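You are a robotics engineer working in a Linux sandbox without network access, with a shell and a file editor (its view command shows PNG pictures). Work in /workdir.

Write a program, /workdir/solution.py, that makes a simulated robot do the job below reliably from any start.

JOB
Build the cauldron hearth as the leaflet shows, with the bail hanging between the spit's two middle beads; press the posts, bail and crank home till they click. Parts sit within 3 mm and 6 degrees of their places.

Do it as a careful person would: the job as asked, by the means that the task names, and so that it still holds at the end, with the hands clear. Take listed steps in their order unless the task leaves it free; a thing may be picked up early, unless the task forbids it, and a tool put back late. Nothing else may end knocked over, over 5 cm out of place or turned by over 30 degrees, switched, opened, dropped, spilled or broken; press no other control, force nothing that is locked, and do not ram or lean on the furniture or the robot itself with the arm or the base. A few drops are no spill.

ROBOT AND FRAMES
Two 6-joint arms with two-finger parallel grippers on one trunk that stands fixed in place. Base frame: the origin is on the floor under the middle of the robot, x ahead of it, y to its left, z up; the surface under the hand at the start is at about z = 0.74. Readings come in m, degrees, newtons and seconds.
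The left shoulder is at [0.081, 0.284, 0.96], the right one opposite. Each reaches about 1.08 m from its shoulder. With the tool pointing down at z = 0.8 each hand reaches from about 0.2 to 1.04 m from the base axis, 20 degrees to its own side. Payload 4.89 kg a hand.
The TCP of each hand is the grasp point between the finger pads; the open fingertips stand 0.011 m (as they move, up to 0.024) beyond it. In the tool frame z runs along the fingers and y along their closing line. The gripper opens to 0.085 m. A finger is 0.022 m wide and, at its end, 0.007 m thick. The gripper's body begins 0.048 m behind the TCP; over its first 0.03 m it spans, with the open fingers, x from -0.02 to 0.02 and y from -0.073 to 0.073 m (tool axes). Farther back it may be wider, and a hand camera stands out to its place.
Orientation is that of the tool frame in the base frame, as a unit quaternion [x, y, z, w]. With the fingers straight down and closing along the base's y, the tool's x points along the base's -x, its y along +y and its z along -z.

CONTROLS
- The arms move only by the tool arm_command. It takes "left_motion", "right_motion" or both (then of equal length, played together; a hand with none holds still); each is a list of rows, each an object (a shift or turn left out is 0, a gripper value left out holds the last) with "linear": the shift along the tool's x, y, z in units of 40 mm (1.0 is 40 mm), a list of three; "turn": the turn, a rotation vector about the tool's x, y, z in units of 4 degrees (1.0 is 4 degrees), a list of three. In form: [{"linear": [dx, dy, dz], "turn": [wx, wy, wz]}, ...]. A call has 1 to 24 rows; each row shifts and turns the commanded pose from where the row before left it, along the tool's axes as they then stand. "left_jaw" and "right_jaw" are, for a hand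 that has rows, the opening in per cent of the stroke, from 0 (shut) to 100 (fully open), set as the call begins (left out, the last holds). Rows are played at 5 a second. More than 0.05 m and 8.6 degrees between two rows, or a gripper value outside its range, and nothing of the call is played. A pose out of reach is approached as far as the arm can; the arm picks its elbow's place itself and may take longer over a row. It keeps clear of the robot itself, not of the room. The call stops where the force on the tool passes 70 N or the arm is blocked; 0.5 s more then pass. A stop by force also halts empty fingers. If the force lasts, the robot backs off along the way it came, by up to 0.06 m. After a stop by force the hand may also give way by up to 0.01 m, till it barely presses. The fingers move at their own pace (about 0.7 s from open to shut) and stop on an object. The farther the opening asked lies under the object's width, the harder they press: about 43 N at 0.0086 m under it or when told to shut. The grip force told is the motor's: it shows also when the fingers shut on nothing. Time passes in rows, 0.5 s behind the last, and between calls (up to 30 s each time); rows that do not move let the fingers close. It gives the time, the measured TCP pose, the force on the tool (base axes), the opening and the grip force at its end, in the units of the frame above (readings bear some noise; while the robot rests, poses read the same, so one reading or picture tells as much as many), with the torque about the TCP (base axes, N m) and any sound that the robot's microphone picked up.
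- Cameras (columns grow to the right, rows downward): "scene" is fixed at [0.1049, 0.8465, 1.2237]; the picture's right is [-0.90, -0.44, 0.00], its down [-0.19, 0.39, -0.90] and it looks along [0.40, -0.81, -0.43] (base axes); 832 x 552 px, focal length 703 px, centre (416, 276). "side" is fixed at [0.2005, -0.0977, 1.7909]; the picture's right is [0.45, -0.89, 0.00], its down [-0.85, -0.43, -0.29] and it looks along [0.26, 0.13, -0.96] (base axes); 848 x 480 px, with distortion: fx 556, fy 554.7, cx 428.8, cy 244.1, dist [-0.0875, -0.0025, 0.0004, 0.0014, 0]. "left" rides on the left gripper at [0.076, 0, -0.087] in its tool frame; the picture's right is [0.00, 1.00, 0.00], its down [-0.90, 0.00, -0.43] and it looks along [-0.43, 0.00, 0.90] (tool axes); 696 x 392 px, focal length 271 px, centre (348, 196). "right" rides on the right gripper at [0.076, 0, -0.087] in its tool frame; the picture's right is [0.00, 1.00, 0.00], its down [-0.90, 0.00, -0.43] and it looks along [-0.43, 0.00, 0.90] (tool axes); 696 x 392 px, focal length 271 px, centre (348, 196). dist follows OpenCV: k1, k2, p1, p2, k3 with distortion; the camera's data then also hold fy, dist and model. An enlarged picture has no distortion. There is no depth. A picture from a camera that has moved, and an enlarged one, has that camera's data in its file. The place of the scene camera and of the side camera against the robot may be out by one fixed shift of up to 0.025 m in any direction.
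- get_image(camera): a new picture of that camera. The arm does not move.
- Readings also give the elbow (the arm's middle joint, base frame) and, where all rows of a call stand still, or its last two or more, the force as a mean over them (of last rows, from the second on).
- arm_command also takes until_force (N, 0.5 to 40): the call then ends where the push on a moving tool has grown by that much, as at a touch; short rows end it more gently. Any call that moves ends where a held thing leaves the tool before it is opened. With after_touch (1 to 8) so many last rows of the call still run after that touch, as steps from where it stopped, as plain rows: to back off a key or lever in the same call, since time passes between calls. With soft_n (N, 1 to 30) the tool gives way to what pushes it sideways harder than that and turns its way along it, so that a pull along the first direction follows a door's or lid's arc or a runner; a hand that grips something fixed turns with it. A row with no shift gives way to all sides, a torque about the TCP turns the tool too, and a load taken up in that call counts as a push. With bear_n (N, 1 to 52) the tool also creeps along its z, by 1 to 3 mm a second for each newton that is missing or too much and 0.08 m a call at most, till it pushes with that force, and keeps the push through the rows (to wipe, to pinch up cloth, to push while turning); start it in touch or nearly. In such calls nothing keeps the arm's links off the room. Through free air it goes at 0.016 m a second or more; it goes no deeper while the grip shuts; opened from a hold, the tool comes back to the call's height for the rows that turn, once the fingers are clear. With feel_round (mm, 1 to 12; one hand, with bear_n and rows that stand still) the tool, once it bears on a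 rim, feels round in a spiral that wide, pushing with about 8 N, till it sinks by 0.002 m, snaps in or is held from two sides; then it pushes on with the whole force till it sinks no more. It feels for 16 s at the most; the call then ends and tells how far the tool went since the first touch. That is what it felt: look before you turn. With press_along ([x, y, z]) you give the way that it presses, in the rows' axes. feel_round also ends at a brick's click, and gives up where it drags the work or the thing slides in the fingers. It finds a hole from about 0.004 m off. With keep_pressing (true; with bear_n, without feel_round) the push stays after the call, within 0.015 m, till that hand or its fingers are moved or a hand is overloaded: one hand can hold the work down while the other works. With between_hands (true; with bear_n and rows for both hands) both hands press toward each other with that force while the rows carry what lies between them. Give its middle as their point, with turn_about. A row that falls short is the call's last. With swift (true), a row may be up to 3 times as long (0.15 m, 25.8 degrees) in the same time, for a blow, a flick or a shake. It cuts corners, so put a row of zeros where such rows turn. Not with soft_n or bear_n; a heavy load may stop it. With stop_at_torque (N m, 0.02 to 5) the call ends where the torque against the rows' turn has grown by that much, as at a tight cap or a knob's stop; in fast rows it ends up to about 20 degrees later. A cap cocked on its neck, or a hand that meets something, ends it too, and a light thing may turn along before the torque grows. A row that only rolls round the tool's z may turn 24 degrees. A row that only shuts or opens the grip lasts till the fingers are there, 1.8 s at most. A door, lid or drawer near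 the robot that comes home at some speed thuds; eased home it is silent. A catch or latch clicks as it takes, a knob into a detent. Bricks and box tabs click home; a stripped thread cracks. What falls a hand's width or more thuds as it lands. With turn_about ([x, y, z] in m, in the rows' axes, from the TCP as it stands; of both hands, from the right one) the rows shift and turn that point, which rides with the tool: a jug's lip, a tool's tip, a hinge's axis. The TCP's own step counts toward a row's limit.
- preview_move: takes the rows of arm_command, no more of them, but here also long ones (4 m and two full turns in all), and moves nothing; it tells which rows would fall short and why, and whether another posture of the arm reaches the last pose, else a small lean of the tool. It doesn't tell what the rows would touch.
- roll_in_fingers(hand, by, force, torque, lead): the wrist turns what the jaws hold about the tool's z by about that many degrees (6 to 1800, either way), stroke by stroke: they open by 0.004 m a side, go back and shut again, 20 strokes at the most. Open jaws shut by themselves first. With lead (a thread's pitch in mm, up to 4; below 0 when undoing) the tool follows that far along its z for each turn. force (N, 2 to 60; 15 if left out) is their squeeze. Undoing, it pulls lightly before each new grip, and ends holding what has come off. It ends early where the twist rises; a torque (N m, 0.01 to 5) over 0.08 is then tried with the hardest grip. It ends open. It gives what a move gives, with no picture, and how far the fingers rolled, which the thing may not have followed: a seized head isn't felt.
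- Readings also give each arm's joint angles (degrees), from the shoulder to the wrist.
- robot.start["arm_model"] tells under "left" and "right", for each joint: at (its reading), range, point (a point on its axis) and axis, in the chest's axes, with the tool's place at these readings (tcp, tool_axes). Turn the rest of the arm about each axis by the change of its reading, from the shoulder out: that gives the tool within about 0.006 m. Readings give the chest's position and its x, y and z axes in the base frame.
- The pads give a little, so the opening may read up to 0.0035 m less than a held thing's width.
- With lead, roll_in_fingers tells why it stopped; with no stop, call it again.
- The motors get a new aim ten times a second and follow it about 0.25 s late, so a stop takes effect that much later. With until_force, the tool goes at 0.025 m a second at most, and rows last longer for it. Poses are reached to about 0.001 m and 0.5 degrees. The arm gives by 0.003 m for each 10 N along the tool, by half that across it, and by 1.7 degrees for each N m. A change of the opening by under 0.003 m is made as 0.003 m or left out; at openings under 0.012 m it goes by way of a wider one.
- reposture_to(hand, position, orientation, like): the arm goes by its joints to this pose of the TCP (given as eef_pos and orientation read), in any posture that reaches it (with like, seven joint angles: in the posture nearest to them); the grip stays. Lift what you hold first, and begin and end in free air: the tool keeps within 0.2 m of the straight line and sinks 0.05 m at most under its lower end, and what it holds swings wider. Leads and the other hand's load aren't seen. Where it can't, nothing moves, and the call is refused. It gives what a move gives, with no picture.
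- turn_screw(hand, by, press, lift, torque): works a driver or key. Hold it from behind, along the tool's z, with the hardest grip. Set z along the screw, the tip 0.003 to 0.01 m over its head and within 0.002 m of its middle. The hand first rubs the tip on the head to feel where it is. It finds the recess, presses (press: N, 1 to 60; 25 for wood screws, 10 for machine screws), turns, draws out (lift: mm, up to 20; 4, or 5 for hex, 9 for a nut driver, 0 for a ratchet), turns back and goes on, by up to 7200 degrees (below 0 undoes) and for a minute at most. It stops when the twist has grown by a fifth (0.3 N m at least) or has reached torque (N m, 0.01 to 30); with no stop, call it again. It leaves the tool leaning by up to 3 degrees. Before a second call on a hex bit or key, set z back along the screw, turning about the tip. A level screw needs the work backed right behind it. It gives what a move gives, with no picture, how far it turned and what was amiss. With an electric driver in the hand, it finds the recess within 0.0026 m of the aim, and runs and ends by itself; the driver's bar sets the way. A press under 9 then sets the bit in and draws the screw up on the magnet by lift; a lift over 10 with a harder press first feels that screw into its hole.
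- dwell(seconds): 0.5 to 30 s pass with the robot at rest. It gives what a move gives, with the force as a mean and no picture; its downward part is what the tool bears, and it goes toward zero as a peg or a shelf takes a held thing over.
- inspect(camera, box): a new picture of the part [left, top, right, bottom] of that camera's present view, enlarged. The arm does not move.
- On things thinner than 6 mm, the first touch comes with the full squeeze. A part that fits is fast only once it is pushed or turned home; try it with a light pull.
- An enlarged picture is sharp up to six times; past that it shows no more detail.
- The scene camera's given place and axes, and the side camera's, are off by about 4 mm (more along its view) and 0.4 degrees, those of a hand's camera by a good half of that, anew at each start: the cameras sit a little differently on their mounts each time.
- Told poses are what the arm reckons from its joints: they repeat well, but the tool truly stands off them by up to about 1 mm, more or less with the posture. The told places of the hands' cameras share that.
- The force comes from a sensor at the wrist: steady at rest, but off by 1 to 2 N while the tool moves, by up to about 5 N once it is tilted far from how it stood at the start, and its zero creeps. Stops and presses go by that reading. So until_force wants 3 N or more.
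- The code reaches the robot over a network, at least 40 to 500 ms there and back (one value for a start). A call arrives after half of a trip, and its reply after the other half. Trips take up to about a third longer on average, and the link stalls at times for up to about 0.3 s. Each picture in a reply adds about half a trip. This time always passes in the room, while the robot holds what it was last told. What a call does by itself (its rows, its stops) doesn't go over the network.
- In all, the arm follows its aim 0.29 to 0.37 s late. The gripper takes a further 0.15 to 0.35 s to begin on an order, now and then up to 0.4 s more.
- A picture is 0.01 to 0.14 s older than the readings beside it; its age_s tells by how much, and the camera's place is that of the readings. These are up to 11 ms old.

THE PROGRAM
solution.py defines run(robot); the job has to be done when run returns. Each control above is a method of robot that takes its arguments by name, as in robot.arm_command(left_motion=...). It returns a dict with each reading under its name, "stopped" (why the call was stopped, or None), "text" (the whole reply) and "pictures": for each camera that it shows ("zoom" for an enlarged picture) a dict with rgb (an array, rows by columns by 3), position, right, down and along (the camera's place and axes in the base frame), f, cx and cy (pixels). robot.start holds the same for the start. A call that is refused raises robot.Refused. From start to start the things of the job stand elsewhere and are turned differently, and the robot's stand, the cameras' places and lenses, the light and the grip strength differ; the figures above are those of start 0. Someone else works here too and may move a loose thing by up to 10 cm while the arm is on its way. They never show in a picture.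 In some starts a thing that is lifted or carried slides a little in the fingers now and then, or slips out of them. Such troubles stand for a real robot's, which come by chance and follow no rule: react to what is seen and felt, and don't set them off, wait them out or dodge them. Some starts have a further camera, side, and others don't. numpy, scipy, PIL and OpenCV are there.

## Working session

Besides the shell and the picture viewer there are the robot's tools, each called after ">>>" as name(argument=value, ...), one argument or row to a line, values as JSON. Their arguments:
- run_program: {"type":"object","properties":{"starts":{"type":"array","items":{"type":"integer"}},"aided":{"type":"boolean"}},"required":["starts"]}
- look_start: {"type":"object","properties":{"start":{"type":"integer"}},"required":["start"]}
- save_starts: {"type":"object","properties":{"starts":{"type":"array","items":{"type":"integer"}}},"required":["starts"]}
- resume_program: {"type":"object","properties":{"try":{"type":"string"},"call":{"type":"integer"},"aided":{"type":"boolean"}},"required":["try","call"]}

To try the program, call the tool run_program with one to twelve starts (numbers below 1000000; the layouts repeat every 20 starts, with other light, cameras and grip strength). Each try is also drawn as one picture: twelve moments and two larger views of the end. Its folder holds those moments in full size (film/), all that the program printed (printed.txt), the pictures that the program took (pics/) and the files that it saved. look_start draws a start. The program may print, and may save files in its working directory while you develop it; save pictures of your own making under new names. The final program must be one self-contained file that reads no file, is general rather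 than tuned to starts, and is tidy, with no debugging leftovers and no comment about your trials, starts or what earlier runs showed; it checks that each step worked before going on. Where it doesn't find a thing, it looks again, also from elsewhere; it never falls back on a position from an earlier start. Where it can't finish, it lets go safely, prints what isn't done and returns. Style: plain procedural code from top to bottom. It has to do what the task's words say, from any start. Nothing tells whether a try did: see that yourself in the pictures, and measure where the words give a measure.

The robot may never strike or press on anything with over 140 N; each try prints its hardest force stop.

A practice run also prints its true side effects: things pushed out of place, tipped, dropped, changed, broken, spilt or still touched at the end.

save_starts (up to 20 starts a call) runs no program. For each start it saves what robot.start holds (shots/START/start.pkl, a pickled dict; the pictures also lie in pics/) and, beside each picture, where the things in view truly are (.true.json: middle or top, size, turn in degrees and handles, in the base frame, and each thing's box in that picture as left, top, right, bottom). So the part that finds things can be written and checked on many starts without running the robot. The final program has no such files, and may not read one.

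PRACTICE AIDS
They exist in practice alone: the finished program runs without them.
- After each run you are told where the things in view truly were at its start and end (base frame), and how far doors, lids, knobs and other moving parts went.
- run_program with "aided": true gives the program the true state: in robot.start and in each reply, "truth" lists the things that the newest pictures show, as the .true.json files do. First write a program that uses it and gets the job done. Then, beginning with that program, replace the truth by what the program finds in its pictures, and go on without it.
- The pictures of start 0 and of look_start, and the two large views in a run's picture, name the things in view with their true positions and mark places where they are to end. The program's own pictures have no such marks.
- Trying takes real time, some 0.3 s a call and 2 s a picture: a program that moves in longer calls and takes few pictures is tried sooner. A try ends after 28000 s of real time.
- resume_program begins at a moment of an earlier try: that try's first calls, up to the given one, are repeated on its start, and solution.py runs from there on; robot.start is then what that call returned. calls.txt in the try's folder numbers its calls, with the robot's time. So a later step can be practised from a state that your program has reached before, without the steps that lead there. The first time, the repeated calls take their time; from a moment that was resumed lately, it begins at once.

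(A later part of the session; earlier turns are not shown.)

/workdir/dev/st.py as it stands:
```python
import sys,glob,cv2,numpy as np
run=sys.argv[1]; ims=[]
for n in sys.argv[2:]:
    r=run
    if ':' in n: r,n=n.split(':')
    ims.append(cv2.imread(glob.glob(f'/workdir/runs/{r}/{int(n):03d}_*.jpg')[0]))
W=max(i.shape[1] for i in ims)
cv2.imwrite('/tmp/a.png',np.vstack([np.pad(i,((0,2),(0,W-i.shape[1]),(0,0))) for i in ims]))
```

>>> run_program(
  starts=[0,10,11,14,15,16],
)

```text
start 0: the program ran to its end; ended at 1173 s after 647 calls; force stops 0; side effects: none; picture: runs/025_start0/film.png
truly, at the start (base frame, m): hearth base middle [0.484, 0.038, 0.757], turned -88.0 degrees; fire light middle [0.488, 0.402, 0.762], turned 132.0 degrees; hearth stone middle [0.292, 0.185, 0.753], turned -89.0 degrees; hearth stone middle [0.366, 0.327, 0.753], turned 49.0 degrees; hearth stone middle [0.307, 0.343, 0.753], turned -4.0 degrees; hearth stone middle [0.435, 0.346, 0.753], turned 168.0 degrees; hearth stone middle [0.381, 0.215, 0.753], turned -162.0 degrees; small pumpkin middle [0.308, 0.388, 0.758], turned -127.0 degrees; small pumpkin middle [0.281, 0.233, 0.756], turned 43.0 degrees; toy broom middle [0.552, 0.265, 0.792], turned -88.0 degrees; headstone middle [0.55, 0.33, 0.771], turned -88.0 degrees; lugged cauldron middle [0.459, -0.138, 0.769], turned 2.0 degrees; potion plug middle [0.545, -0.297, 0.77], turned 156.0 degrees; beaded spit middle [0.349, 0.022, 0.762], turned -178.0 degrees; big spit gear middle [0.296, -0.225, 0.75], turned -141.0 degrees; little spit gear middle [0.3, -0.31, 0.749], turned -63.0 degrees
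truly, at the end (base frame, m): hearth base middle [0.485, 0.037, 0.757], turned -88.0 degrees; fire light middle [0.485, 0.038, 0.773], turned 141.0 degrees; hearth stone middle [0.495, 0.072, 0.769], turned -154.0 degrees; hearth stone middle [0.455, 0.058, 0.769], turned 78.0 degrees; hearth stone middle [0.497, 0.003, 0.769], turned 174.0 degrees; hearth stone middle [0.457, 0.015, 0.769], turned -152.0 degrees; hearth stone middle [0.522, 0.038, 0.769], turned -159.0 degrees; small pumpkin middle [0.308, 0.387, 0.758], turned -127.0 degrees; small pumpkin middle [0.281, 0.232, 0.756], turned 43.0 degrees; toy broom middle [0.552, 0.265, 0.792], turned -88.0 degrees; headstone middle [0.471, 0.225, 0.771], turned -88.0 degrees; lugged cauldron middle [0.459, -0.138, 0.769], turned 2.0 degrees; potion plug middle [0.545, -0.297, 0.77], turned 156.0 degrees; beaded spit middle [0.349, 0.022, 0.762], turned -178.0 degrees; big spit gear middle [0.296, -0.225, 0.75], turned -141.0 degrees; little spit gear middle [0.3, -0.31, 0.749], turned -63.0 degrees
Trying again, as the left hand was stopped: stopped in row 11 (left hand): the held thing left the tool; the commanded pose is now the measured one.
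Trying again, as not to be seen: headstone.
Trying again, as not to be seen: headstone.
Trying again, as not to be seen: headstone.
Trying again, as not to be seen: headstone.
Stopped, as not to be seen: headstone. Not done: headstone, broom, pumpkin, pumpkin, post, post, plug, bail, spit with the cauldron, big gear, little gear, crank.

start 10: the program ran to its end; ended at 1577 s after 889 calls; force stops 0; side effects: none; picture: runs/025_start10/film.png
truly, at the start (base frame, m): hearth base middle [0.557, -0.034, 0.757], turned -85.0 degrees; fire light middle [0.402, 0.097, 0.762], turned -23.0 degrees; hearth stone middle [0.46, 0.241, 0.753], turned -79.0 degrees; hearth stone middle [0.556, 0.135, 0.753], turned -126.0 degrees; hearth stone middle [0.377, 0.27, 0.753], turned 168.0 degrees; hearth stone middle [0.659, 0.305, 0.753], turned -162.0 degrees; hearth stone middle [0.4, 0.204, 0.753], turned 118.0 degrees; small pumpkin middle [0.69, 0.224, 0.758], turned -99.0 degrees; small pumpkin middle [0.537, 0.332, 0.756], turned 62.0 degrees; toy broom middle [0.613, 0.197, 0.792], turned -85.0 degrees; headstone middle [0.607, 0.261, 0.771], turned -85.0 degrees; lugged cauldron middle [0.533, -0.196, 0.769], turned -156.0 degrees; potion plug middle [0.709, -0.303, 0.77], turned -173.0 degrees; beaded spit middle [0.424, -0.057, 0.762], turned -175.0 degrees; big spit gear middle [0.515, -0.278, 0.751], turned 22.0 degrees; little spit gear middle [0.596, -0.271, 0.751], turned -32.0 degrees
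truly, at the end (base frame, m): hearth base middle [0.557, -0.031, 0.757], turned -85.0 degrees; fire light middle [0.557, -0.03, 0.773], turned 40.0 degrees; hearth stone middle [0.526, -0.012, 0.769], turned -44.0 degrees; hearth stone middle [0.593, -0.027, 0.769], turned -137.0 degrees; hearth stone middle [0.53, -0.054, 0.769], turned -148.0 degrees; hearth stone middle [0.571, -0.064, 0.769], turned 76.0 degrees; hearth stone middle [0.565, 0.004, 0.769], turned 7.0 degrees; small pumpkin middle [0.505, 0.041, 0.774], turned -24.0 degrees; small pumpkin middle [0.519, -0.111, 0.774], turned -26.0 degrees; toy broom middle [0.596, 0.049, 0.808], turned -89.0 degrees; headstone middle [0.611, -0.098, 0.777], turned -85.0 degrees; lugged cauldron middle [0.557, -0.029, 0.828], turned 5.0 degrees; potion plug middle [0.557, -0.029, 0.84], turned -25.0 degrees; beaded spit middle [0.558, -0.042, 0.894], turned -175.0 degrees; big spit gear middle [0.564, -0.111, 0.893], turned 6.0 degrees; little spit gear middle [0.565, -0.121, 0.893], turned 5.0 degrees
Trying again, as the left hand was stopped: stopped in row 7 (left hand): the held thing left the tool; the commanded pose is now the measured one.
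Trying again, as the right hand was stopped: stopped in row 1 (right hand): the held thing left the tool; the commanded pose is now the measured one.
Trying again, as the right hand has no free way.
The hearth is built.

start 11: the program ran to its end; ended at 1359 s after 770 calls; force stops 0; side effects: none; picture: runs/025_start11/film.png
truly, at the start (base frame, m): hearth base middle [0.617, -0.018, 0.757], turned -87.0 degrees; fire light middle [0.403, 0.265, 0.76], turned 84.0 degrees; hearth stone middle [0.592, 0.326, 0.753], turned -78.0 degrees; hearth stone middle [0.634, 0.301, 0.753], turned -178.0 degrees; hearth stone middle [0.536, 0.209, 0.753], turned 138.0 degrees; hearth stone middle [0.443, 0.339, 0.752], turned 52.0 degrees; hearth stone middle [0.703, 0.35, 0.752], turned -26.0 degrees; small pumpkin middle [0.726, 0.255, 0.758], turned -176.0 degrees; small pumpkin middle [0.537, 0.299, 0.758], turned 43.0 degrees; toy broom middle [0.681, 0.211, 0.792], turned -87.0 degrees; headstone middle [0.677, 0.276, 0.771], turned -87.0 degrees; lugged cauldron middle [0.596, -0.194, 0.769], turned 3.0 degrees; potion plug middle [0.664, -0.287, 0.77], turned 86.0 degrees; beaded spit middle [0.483, -0.036, 0.762], turned -177.0 degrees; big spit gear middle [0.54, -0.371, 0.751], turned -119.0 degrees; little spit gear middle [0.571, -0.311, 0.751], turned 153.0 degrees
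truly, at the end (base frame, m): hearth base middle [0.618, -0.016, 0.757], turned -88.0 degrees; fire light middle [0.618, -0.016, 0.773], turned 104.0 degrees; hearth stone middle [0.588, 0.003, 0.769], turned -47.0 degrees; hearth stone middle [0.628, 0.018, 0.769], turned 75.0 degrees; hearth stone middle [0.654, -0.015, 0.769], turned 137.0 degrees; hearth stone middle [0.59, -0.039, 0.769], turned 32.0 degrees; hearth stone middle [0.631, -0.05, 0.769], turned -164.0 degrees; small pumpkin middle [0.575, -0.094, 0.774], turned -157.0 degrees; small pumpkin middle [0.569, 0.057, 0.774], turned 24.0 degrees; toy broom middle [0.66, 0.061, 0.808], turned -107.0 degrees; headstone middle [0.669, -0.086, 0.777], turned -88.0 degrees; lugged cauldron middle [0.617, -0.017, 0.828], turned -177.0 degrees; potion plug middle [0.617, -0.017, 0.84], turned -88.0 degrees; beaded spit middle [0.618, -0.028, 0.894], turned -178.0 degrees; big spit gear middle [0.621, -0.098, 0.893], turned 2.0 degrees; little spit gear middle [0.621, -0.108, 0.893], turned -177.0 degrees
The hearth is built.

start 14: the program ran to its end; ended at 1678 s after 917 calls; force stops 0; side effects: none; picture: runs/025_start14/film.png
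truly, at the start (base frame, m): hearth base middle [0.442, 0.017, 0.757], turned -91.0 degrees; fire light middle [0.281, 0.335, 0.762], turned 0.0 degrees; hearth stone middle [0.27, 0.243, 0.753], turned 175.0 degrees; hearth stone middle [0.393, 0.351, 0.753], turned 153.0 degrees; hearth stone middle [0.606, 0.256, 0.753], turned 69.0 degrees; hearth stone middle [0.266, 0.207, 0.753], turned 10.0 degrees; hearth stone middle [0.264, 0.417, 0.747], turned -59.0 degrees; small pumpkin middle [0.439, 0.372, 0.758], turned 10.0 degrees; small pumpkin middle [0.416, 0.198, 0.758], turned 40.0 degrees; toy broom middle [0.521, 0.241, 0.792], turned -91.0 degrees; headstone middle [0.522, 0.306, 0.771], turned -91.0 degrees; lugged cauldron middle [0.395, -0.166, 0.769], turned -59.0 degrees; potion plug middle [0.319, -0.249, 0.77], turned -80.0 degrees; beaded spit middle [0.307, 0.008, 0.762], turned 179.0 degrees; big spit gear middle [0.279, -0.188, 0.751], turned -158.0 degrees; little spit gear middle [0.441, -0.251, 0.751], turned 71.0 degrees
truly, at the end (base frame, m): hearth base middle [0.445, 0.02, 0.757], turned -91.0 degrees; fire light middle [0.445, 0.02, 0.773], turned 27.0 degrees; hearth stone middle [0.415, 0.042, 0.769], turned -113.0 degrees; hearth stone middle [0.415, -0.001, 0.769], turned 147.0 degrees; hearth stone middle [0.481, 0.02, 0.769], turned 110.0 degrees; hearth stone middle [0.456, 0.054, 0.769], turned 34.0 degrees; hearth stone middle [0.455, -0.015, 0.769], turned 84.0 degrees; small pumpkin middle [0.397, -0.055, 0.774], turned -31.0 degrees; small pumpkin middle [0.4, 0.097, 0.774], turned 22.0 degrees; toy broom middle [0.492, 0.095, 0.808], turned -109.0 degrees; headstone middle [0.492, -0.053, 0.777], turned -91.0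 degrees; lugged cauldron middle [0.444, 0.02, 0.828], turned 179.0 degrees; potion plug middle [0.444, 0.02, 0.84], turned 149.0 degrees; beaded spit middle [0.444, 0.008, 0.894], turned 2.0 degrees; big spit gear middle [0.443, -0.061, 0.893], turned 179.0 degrees; little spit gear middle [0.443, -0.071, 0.893], turned 179.0 degrees
Trying again, as the stone is not held in a way that lets it be put in its place.
Trying again, as the left hand was stopped: stopped in row 7 (left hand): the held thing left the tool; the commanded pose is now the measured one.
The hearth is built.

start 15: the program ran to its end; ended at 1915 s after 912 calls; force stops 0; side effects: none; picture: runs/025_start15/film.png
truly, at the start (base frame, m): hearth base middle [0.52, -0.014, 0.757], turned -88.0 degrees; fire light middle [0.394, 0.175, 0.762], turned 118.0 degrees; hearth stone middle [0.626, 0.258, 0.753], turned -178.0 degrees; hearth stone middle [0.524, 0.177, 0.753], turned -131.0 degrees; hearth stone middle [0.494, 0.342, 0.753], turned 91.0 degrees; hearth stone middle [0.511, 0.121, 0.753], turned 134.0 degrees; hearth stone middle [0.384, 0.115, 0.753], turned 133.0 degrees; small pumpkin middle [0.354, 0.318, 0.758], turned 122.0 degrees; small pumpkin middle [0.538, 0.226, 0.758], turned 160.0 degrees; toy broom middle [0.587, 0.214, 0.792], turned -88.0 degrees; headstone middle [0.585, 0.278, 0.771], turned -88.0 degrees; lugged cauldron middle [0.466, -0.188, 0.769], turned 120.0 degrees; potion plug middle [0.342, -0.116, 0.77], turned -95.0 degrees; beaded spit middle [0.386, -0.031, 0.762], turned -178.0 degrees; big spit gear middle [0.41, -0.309, 0.751], turned -94.0 degrees; little spit gear middle [0.387, -0.188, 0.751], turned -101.0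 degrees
truly, at the end (base frame, m): hearth base middle [0.521, -0.012, 0.757], turned -87.0 degrees; fire light middle [0.521, -0.013, 0.773], turned 169.0 degrees; hearth stone middle [0.493, -0.035, 0.769], turned -133.0 degrees; hearth stone middle [0.531, 0.022, 0.769], turned -73.0 degrees; hearth stone middle [0.534, -0.046, 0.769], turned -46.0 degrees; hearth stone middle [0.558, -0.011, 0.769], turned -177.0 degrees; hearth stone middle [0.491, 0.007, 0.769], turned 76.0 degrees; small pumpkin middle [0.479, -0.091, 0.774], turned 87.0 degrees; small pumpkin middle [0.472, 0.062, 0.774], turned 140.0 degrees; toy broom middle [0.564, 0.066, 0.808], turned -82.0 degrees; headstone middle [0.572, -0.082, 0.777], turned -87.0 degrees; lugged cauldron middle [0.521, -0.011, 0.828], turned -177.0 degrees; potion plug middle [0.521, -0.011, 0.84], turned -27.0 degrees; beaded spit middle [0.521, -0.024, 0.894], turned -177.0 degrees; big spit gear middle [0.525, -0.093, 0.893], turned -176.0 degrees; little spit gear middle [0.525, -0.104, 0.893], turned 3.0 degrees
Trying again, as the stone is not where it was.
Trying again, as the stone is not where it was.
Trying again, as the stone is not where it was.
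Trying again, as the big gear is not where it was.
The hearth is built.

start 16: the program ran to its end; ended at 1526 s after 725 calls; force stops 0; side effects: none; picture: runs/025_start16/film.png
truly, at the start (base frame, m): hearth base middle [0.43, 0.143, 0.757], turned -90.0 degrees; fire light middle [0.339, 0.494, 0.762], turned 65.0 degrees; hearth stone middle [0.304, 0.373, 0.753], turned 26.0 degrees; hearth stone middle [0.554, 0.412, 0.753], turned 68.0 degrees; hearth stone middle [0.248, 0.249, 0.753], turned -111.0 degrees; hearth stone middle [0.46, 0.469, 0.753], turned -113.0 degrees; hearth stone middle [0.243, 0.365, 0.753], turned -108.0 degrees; small pumpkin middle [0.43, 0.333, 0.758], turned 55.0 degrees; small pumpkin middle [0.357, 0.32, 0.758], turned 116.0 degrees; toy broom middle [0.505, 0.368, 0.792], turned -90.0 degrees; headstone middle [0.505, 0.433, 0.771], turned -90.0 degrees; lugged cauldron middle [0.354, -0.018, 0.769], turned 72.0 degrees; potion plug middle [0.399, -0.2, 0.77], turned -8.0 degrees; beaded spit middle [0.295, 0.131, 0.762], turned 180.0 degrees; big spit gear middle [0.527, 0.099, 0.751], turned -95.0 degrees; little spit gear middle [0.348, -0.101, 0.751], turned 171.0 degrees
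truly, at the end (base frame, m): hearth base middle [0.432, 0.141, 0.757], turned -90.0 degrees; fire light middle [0.432, 0.141, 0.773], turned -25.0 degrees; hearth stone middle [0.443, 0.175, 0.769], turned -33.0 degrees; hearth stone middle [0.403, 0.12, 0.769], turned 124.0 degrees; hearth stone middle [0.468, 0.141, 0.769], turned 174.0 degrees; hearth stone middle [0.443, 0.106, 0.769], turned 70.0 degrees; hearth stone middle [0.403, 0.162, 0.769], turned -127.0 degrees; small pumpkin middle [0.387, 0.065, 0.774], turned 13.0 degrees; small pumpkin middle [0.386, 0.217, 0.774], turned 96.0 degrees; toy broom middle [0.478, 0.216, 0.808], turned -100.0 degrees; headstone middle [0.48, 0.069, 0.777], turned -90.0 degrees; lugged cauldron middle [0.433, 0.139, 0.828], turned 1.0 degrees; potion plug middle [0.432, 0.139, 0.84], turned -29.0 degrees; beaded spit middle [0.432, 0.128, 0.894], turned -180.0 degrees; big spit gear middle [0.527, 0.099, 0.751], turned -95.0 degrees; little spit gear middle [0.348, -0.101, 0.751], turned 171.0 degrees
Trying again, as the stone is not held in a way that lets it be put in its place.
Trying again, as there is no grip for the big gear.
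Trying again, as there is no grip for the big gear.
Trying again, as there is no grip for the big gear.
Trying again, as there is no grip for the big gear.
Trying again, as there is no grip for the big gear.
Stopped, as there is no grip for the big gear. Not done: big gear, little gear, crank.
```

```bash
cd /workdir; ls runs | tail -8; sed -n '/STEP headstone/,$p' runs/025_start0/log.txt | cut -c1-190 | head -40; ls runs/025_start0/ | tail -5; ls runs/025_start0/film
```

```text
024_start13
024_start14
025_start0
025_start10
025_start11
025_start14
025_start15
025_start16
[393s c220] STEP headstone
[401s c224] refit headstone 0.9 0.64 moved [-0.028 -0.432 -0.086] tilt 0.1 1
[403s c225] grip headstone left cost 0.34 tilt 0 [0.549 0.33  0.794] in part [ 0.  0. -1.] 0.006
[409s c229] closed 0.006 [ 1.18 -0.09  0.35] [ 0.43  -0.12   0.292]
[415s c231]    STOP heard: thud / stopped in row 11 (left hand): the held thing left the tool; the commanded pose is now the measured one
[415s c231] TROUBLE the left hand was stopped: stopped in row 11 (left hand): the held thing left the tool; the commanded pose is now the measured one ['attempt', 'fit_in', 'insert', 'line_u
[461s c263] refit pumpkin 0.76 0.5 moved [-0.066 -0.047 -0.167] tilt 1.0 1
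[461s c263] refit pumpkin 0.77 0.6 moved [-0.245 -0.251 -0.131] tilt 25.3 1
[461s c263] refit plug 0.6 0.53 moved [-0.295 -0.042  0.014] tilt 0.2 27
[461s c263] refit cauldron 0.76 0.62 moved [-0.15  -0.032  0.007] tilt 0.0 1
[461s c263] refit spit 0.75 0.89 moved [ 0.029 -0.107 -0.003] tilt 89.7 1
[461s c263] refit broom 0.9 0.64 moved [ 0.033 -0.049 -0.008] tilt 0.1 1
[461s c263] refit post 0.77 0.6 moved [ 0.019 -0.067  0.012] tilt 0.1 1
[461s c263] refit post 0.75 0.71 moved [ 0.044 -0.15   0.009] tilt 0.0 1
[461s c263] refit bail 0.64 0.61 moved [-0.372  0.112  0.008] tilt 0.6 1
[461s c263] refit big gear 0.81 0.5 moved [-0.003  0.049 -0.048] tilt 12.0 1
[461s c263] refit crank 0.68 0.72 moved [ 0.249  0.    -0.093] tilt 93.9 1
[461s c263] refit headstone 0.48 0.09 moved [0.089 0.11  0.078] tilt 0.3 1
[461s c263] refit little gear 0.63 0.71 moved [-0.009 -0.063 -0.158] tilt 20.2 14
[566s c315] TROUBLE not to be seen: headstone ['attempt', 'look_round']
[611s c345] refit pumpkin 0.86 0.52 moved [-0.085  0.015 -0.387] tilt 1.2 1
[611s c345] refit pumpkin 0.85 0.56 moved [-0.074  0.005 -0.152] tilt 25.3 1
[611s c345] refit plug 0.59 0.53 moved [-0.094 -0.132 -0.006] tilt 0.2 27
[611s c345] refit cauldron 0.75 0.59 moved [ 0.012 -0.186  0.009] tilt 0.0 1
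[611s c345] refit spit 0.76 0.88 moved [-0.013  0.078 -0.01 ] tilt 89.8 1
[611s c345] refit broom 0.86 0.62 moved [-0.128  0.031 -0.009] tilt 0.1 1
[611s c345] refit post 0.71 0.6 moved [-0.165 -0.084 -0.012] tilt 0.1 1
[611s c345] refit post 0.74 0.68 moved [-0.115  0.062 -0.011] tilt 0.1 1
[611s c345] refit bail 0.66 0.6 moved [-0.005 -0.295  0.002] tilt 0.6 1
[611s c345] refit big gear 0.82 0.57 moved [ 0.017  0.145 -0.465] tilt 11.9 1
[611s c345] refit crank 0.67 0.71 moved [ 0.048 -0.165 -0.533] tilt 91.9 49
[611s c345] refit little gear 0.64 0.69 moved [-0.087  0.145 -0.247] tilt 19.9 14
[715s c397] TROUBLE not to be seen: headstone ['attempt', 'look_round']
[760s c427] refit pumpkin 0.81 0.51 moved [ 0.17  -0.072  1.079] tilt 0.7 1
[760s c427] refit pumpkin 0.76 0.58 moved [0.282 0.205 0.3  ] tilt 24.2 1
[760s c427] refit plug 0.58 0.53 moved [0.142 0.118 0.007] tilt 0.2 27
[760s c427] refit cauldron 0.75 0.59 moved [0.102 0.087 0.007] tilt 0.0 1
[760s c427] refit spit 0.72 0.89 moved [0.089 0.051 0.009] tilt 89.8 1
[760s c427] refit broom 0.87 0.62 moved [0.212 0.088 0.002] tilt 0.1 1
[760s c427] refit post 0.74 0.61 moved [0.202 0.099 0.012] tilt 0.1 1
state_s3.pkl
state_s4.pkl
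state_s5.pkl
state_s6.pkl
state_survey.pkl
00_0s.png
01_42s.png
02_74s.png
03_139s.png
04_201s.png
05_253s.png
06_355s.png
07_448s.png
08_643s.png
09_940s.png
10_1045s.png
11_1173s.png
```

View /workdir/runs/025_start0/film.png

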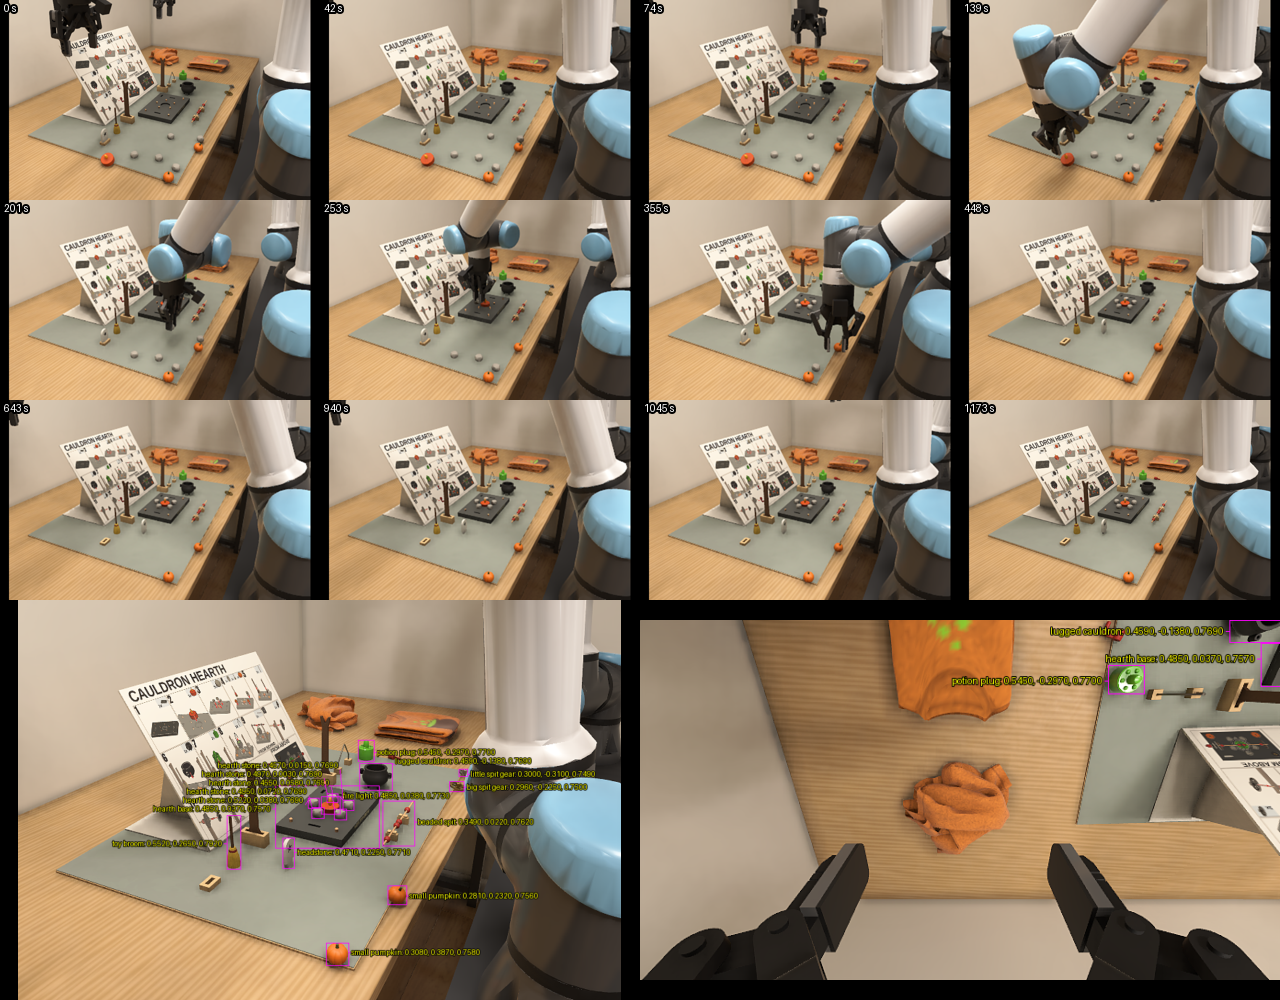

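```bash
cd /workdir; for s in 10 14 15 16; do echo == $s; grep -nE "TROUBLE|MISSED|STOP|found|put down|touched early|SOUND.*thud" runs/025_start$s/log.txt | cut -c1-230; done
```

```text
== 10
98:[524s c303] put down pumpkin [0.521 0.174 0.753] tilt 0 tool 12
165:[806s c471]    STOP stopped in row 7 (left hand): the held thing left the tool; the commanded pose is now the measured one
166:[806s c471] TROUBLE the left hand was stopped: stopped in row 7 (left hand): the held thing left the tool; the commanded pose is now the measured one ['attempt', 'hang', 'take', 'grip', 'carry', 'sweep']
190:[1022s c582]    STOP stopped in row 1 (right hand): the held thing left the tool; the commanded pose is now the measured one
191:[1022s c582] TROUBLE the right hand was stopped: stopped in row 1 (right hand): the held thing left the tool; the commanded pose is now the measured one ['attempt', 'slide_on', 'start_on', 'line_up', 'travel', 'sweep']
195:[1072s c616] found big gear [ 0.531 -0.177  0.746] 0
199:[1098s c628] TROUBLE the right hand has no free way ['attempt', 'slide_on', 'start_on', 'line_up', 'travel']
200:[1104s c632] put down big gear [0.503 0.153 0.751] tilt 0 tool 34
== 14
59:[362s c201] TROUBLE the stone is not held in a way that lets it be put in its place ['attempt', 'fit_in', 'choose']
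60:[366s c203] put down stone [0.405 0.287 0.75 ] tilt 0 tool 24
76:[421s c238] found pumpkin [0.419 0.313 0.746] 0
189:[897s c516]    STOP stopped in row 7 (left hand): the held thing left the tool; the commanded pose is now the measured one
190:[897s c516] TROUBLE the left hand was stopped: stopped in row 7 (left hand): the held thing left the tool; the commanded pose is now the measured one ['attempt', 'hang', 'take', 'grip', 'carry', 'sweep']
202:[1025s c575] put down cauldron [0.364 0.228 0.746] tilt 0 tool 0
== 15
46:[334s c161] TROUBLE the stone is not where it was ['attempt', 'fit_in', 'take']
62:[396s c195] found stone [0.625 0.26  0.746] 0
64:[436s c201] TROUBLE the stone is not where it was ['attempt', 'fit_in', 'take']
81:[537s c241] TROUBLE the stone is not where it was ['attempt', 'fit_in', 'take']
218:[1219s c584] put down cauldron [0.37  0.252 0.746] tilt 0 tool 0
235:[1346s c636] MISSED big gear
237:[1352s c641] TROUBLE the big gear is not where it was ['attempt', 'slide_on', 'start_on', 'take']
241:[1408s c673] found big gear [ 0.484 -0.305  0.746] 0
== 16
38:[312s c147] TROUBLE the stone is not held in a way that lets it be put in its place ['attempt', 'fit_in', 'choose']
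39:[316s c149] put down stone [0.29  0.293 0.751] tilt 0 tool 24
205:[1099s c565] TROUBLE there is no grip for the big gear ['attempt', 'slide_on', 'start_on', 'take', 'plan_for']
209:[1191s c601] TROUBLE there is no grip for the big gear ['attempt', 'slide_on', 'start_on', 'take', 'plan_for']
213:[1266s c631] TROUBLE there is no grip for the big gear ['attempt', 'slide_on', 'start_on', 'take', 'plan_for']
217:[1341s c661] TROUBLE there is no grip for the big gear ['attempt', 'slide_on', 'start_on', 'take', 'plan_for']
221:[1416s c691] TROUBLE there is no grip for the big gear ['attempt', 'slide_on', 'start_on', 'take', 'plan_for']
225:[1490s c721] TROUBLE there is no grip for the big gear ['attempt', 'slide_on', 'start_on', 'take', 'plan_for']
```

View /workdir/runs/025_start16/film.png

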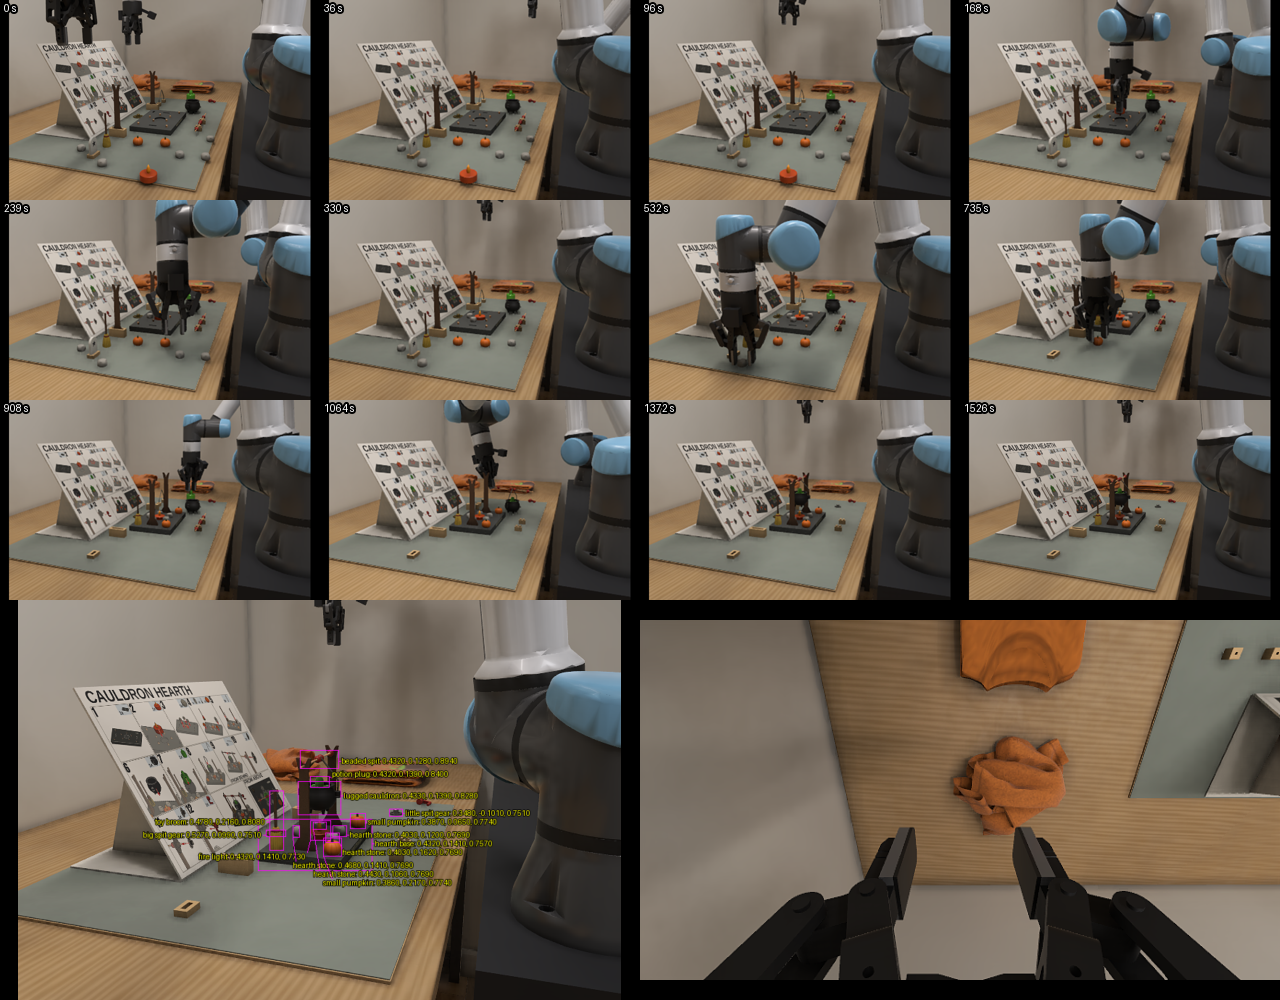

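```bash
cd /workdir; sed -n '42,46p;62,64p;66,83p' runs/025_start15/log.txt | grep -v "refit [pcbhl]" | cut -c1-170; sed -n '232,242p' runs/025_start15/log.txt | cut -c1-170; sed -n '55,59p' runs/025_start14/log.txt | cut -c1-170; sed -n '34,38p' runs/025_start16/log.txt | cut -c1-170; ls runs/025_start15 | grep refit_stone.jpg | tr '\n' ' '
```

```text
[322s c155] SITS stone [ 0.1 -0.   0.3  0.9 -0.5  0.5]
[322s c155] CHECKPOINT s4
[322s c155] STEP stone
[334s c161] refit stone 0.43 0.53 moved [ 1.793  0.008 -0.003] tilt 0.0 15
[334s c161] TROUBLE the stone is not where it was ['attempt', 'fit_in', 'take']
[396s c195] found stone [0.625 0.26  0.746] 0
[436s c201] refit stone 0.42 0.58 moved [ 0.539 -1.482  0.003] tilt 0.0 15
[436s c201] TROUBLE the stone is not where it was ['attempt', 'fit_in', 'take']
[495s c234] refit spit 0.76 0.79 moved [-0.093  0.096  0.024] tilt 90.0 1
[495s c234] refit stone 0.65 0.67 moved [-0.348  0.243 -0.206] tilt 1.0 15
[495s c234] refit stone 0.47 0.74 moved [-1.35  -0.904  0.003] tilt 0.0 15
[537s c241] refit stone 0.42 0.54 moved [ 1.632 -0.302  0.002] tilt 0.0 15
[537s c241] TROUBLE the stone is not where it was ['attempt', 'fit_in', 'take']
[1330s c630] refit big gear 0.62 0.34 moved [ 0.476 -0.408  0.057] tilt 0.1 14
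[1336s c631] grip big gear right cost 5.0 tilt 34 [ 0.414 -0.307  0.775] in part [-0.559  0.    -0.829] 0.0108
[1344s c635] closed 0.0 [-1.62 -0.5  -1.89] [-0.223  0.98  -0.11 ]
[1346s c636] MISSED big gear
[1352s c641] refit big gear 0.05 0.0 moved [-1.661  3.072 -0.058] tilt 0.0 1
[1352s c641] TROUBLE the big gear is not where it was ['attempt', 'slide_on', 'start_on', 'take']
[1408s c673] refit big gear 0.03 0.0 moved [-1.37   2.345 -0.062] tilt 0.0 1
[1408s c673] refit crank 0.78 0.68 moved [0.248 0.186 0.335] tilt 93.5 1
[1408s c673] refit little gear 0.88 0.64 moved [ 0.32  -0.021  0.013] tilt 0.0 1
[1408s c673] found big gear [ 0.484 -0.305  0.746] 0
[1423s c679] refit big gear 0.63 0.42 moved [ 0.214 -0.528  0.03 ] tilt 0.1 14
[344s c190] refit stone 0.73 0.45 moved [-0.48   0.67   0.015] tilt 0.0 1
[351s c194] grip stone left cost 2.66 tilt 24 [0.265 0.415 0.767] in part [ 0.407  0.    -0.914] 0.0216
[358s c198] floor [ 0.3  0.2 -1.2 -0.2 -0.   0.2] [-1.5  0.  -0.4]
[360s c200] closed 0.0211 [-1.24 -0.25  0.02] [ 0.194  0.045 -0.323]
[362s c201] TROUBLE the stone is not held in a way that lets it be put in its place ['attempt', 'fit_in', 'choose']
[283s c134] STEP stone
[296s c141] refit stone 0.58 0.53 moved [-0.608  1.568  0.288] tilt 0.7 15
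[303s c142] grip stone left cost 1.84 tilt 24 [0.245 0.366 0.775] in part [-0.407  0.    -0.914] 0.0216
[310s c146] closed 0.0216 [0.08 0.98 0.1 ] [ 0.023  0.516 -0.441]
[312s c147] TROUBLE the stone is not held in a way that lets it be put in its place ['attempt', 'fit_in', 'choose']
005_refit_stone.jpg 009_refit_stone.jpg 013_refit_stone.jpg 017_refit_stone.jpg 018_refit_stone.jpg 019_refit_stone.jpg 020_refit_stone.jpg 024_refit_stone.jpg 
```

```bash
cd /workdir; python3 dev/st.py 025_start15 17 18 20; sed -n '84,92p' runs/025_start15/log.txt | cut -c1-170; grep -h "refit stone" runs/025_start*/log.txt | awk '{print $5}' | sort -n | tr '\n' ' '
```

```text
[595s c273] refit plug 0.62 0.39 moved [-0.113 -0.114 -0.16 ] tilt 0.7 27
[595s c273] refit cauldron 0.83 0.56 moved [-0.08  -0.032 -0.027] tilt 0.0 1
[595s c273] refit spit 0.75 0.78 moved [-0.007 -0.042  0.003] tilt 90.1 1
[595s c273] refit broom 0.82 0.6 moved [ 0.017 -0.015 -0.002] tilt 0.1 1
[595s c273] refit post 0.84 0.54 moved [ 0.052  0.01  -0.024] tilt 0.1 1
[595s c273] refit post 0.81 0.58 moved [-0.132  0.098 -0.001] tilt 0.1 1
[595s c273] refit bail 0.73 0.63 moved [ 0.06  -0.048 -0.011] tilt 0.7 1
[595s c273] refit big gear 0.89 0.63 moved [-0.075 -0.034 -0.03 ] tilt 0.0 1
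[595s c273] refit crank 0.8 0.7 moved [ 0.055 -0.153 -0.524] tilt 93.4 1
0.4 0.42 0.42 0.43 0.47 0.47 0.48 0.48 0.48 0.49 0.49 0.53 0.55 0.55 0.56 0.57 0.58 0.6 0.6 0.6 0.6 0.61 0.62 0.63 0.63 0.64 0.64 0.64 0.64 0.65 0.65 0.65 0.66 0.67 0.67 0.67 0.67 0.68 0.68 0.7 0.7 0.7 0.7 0.73 0.73 0.75 0.82 
```

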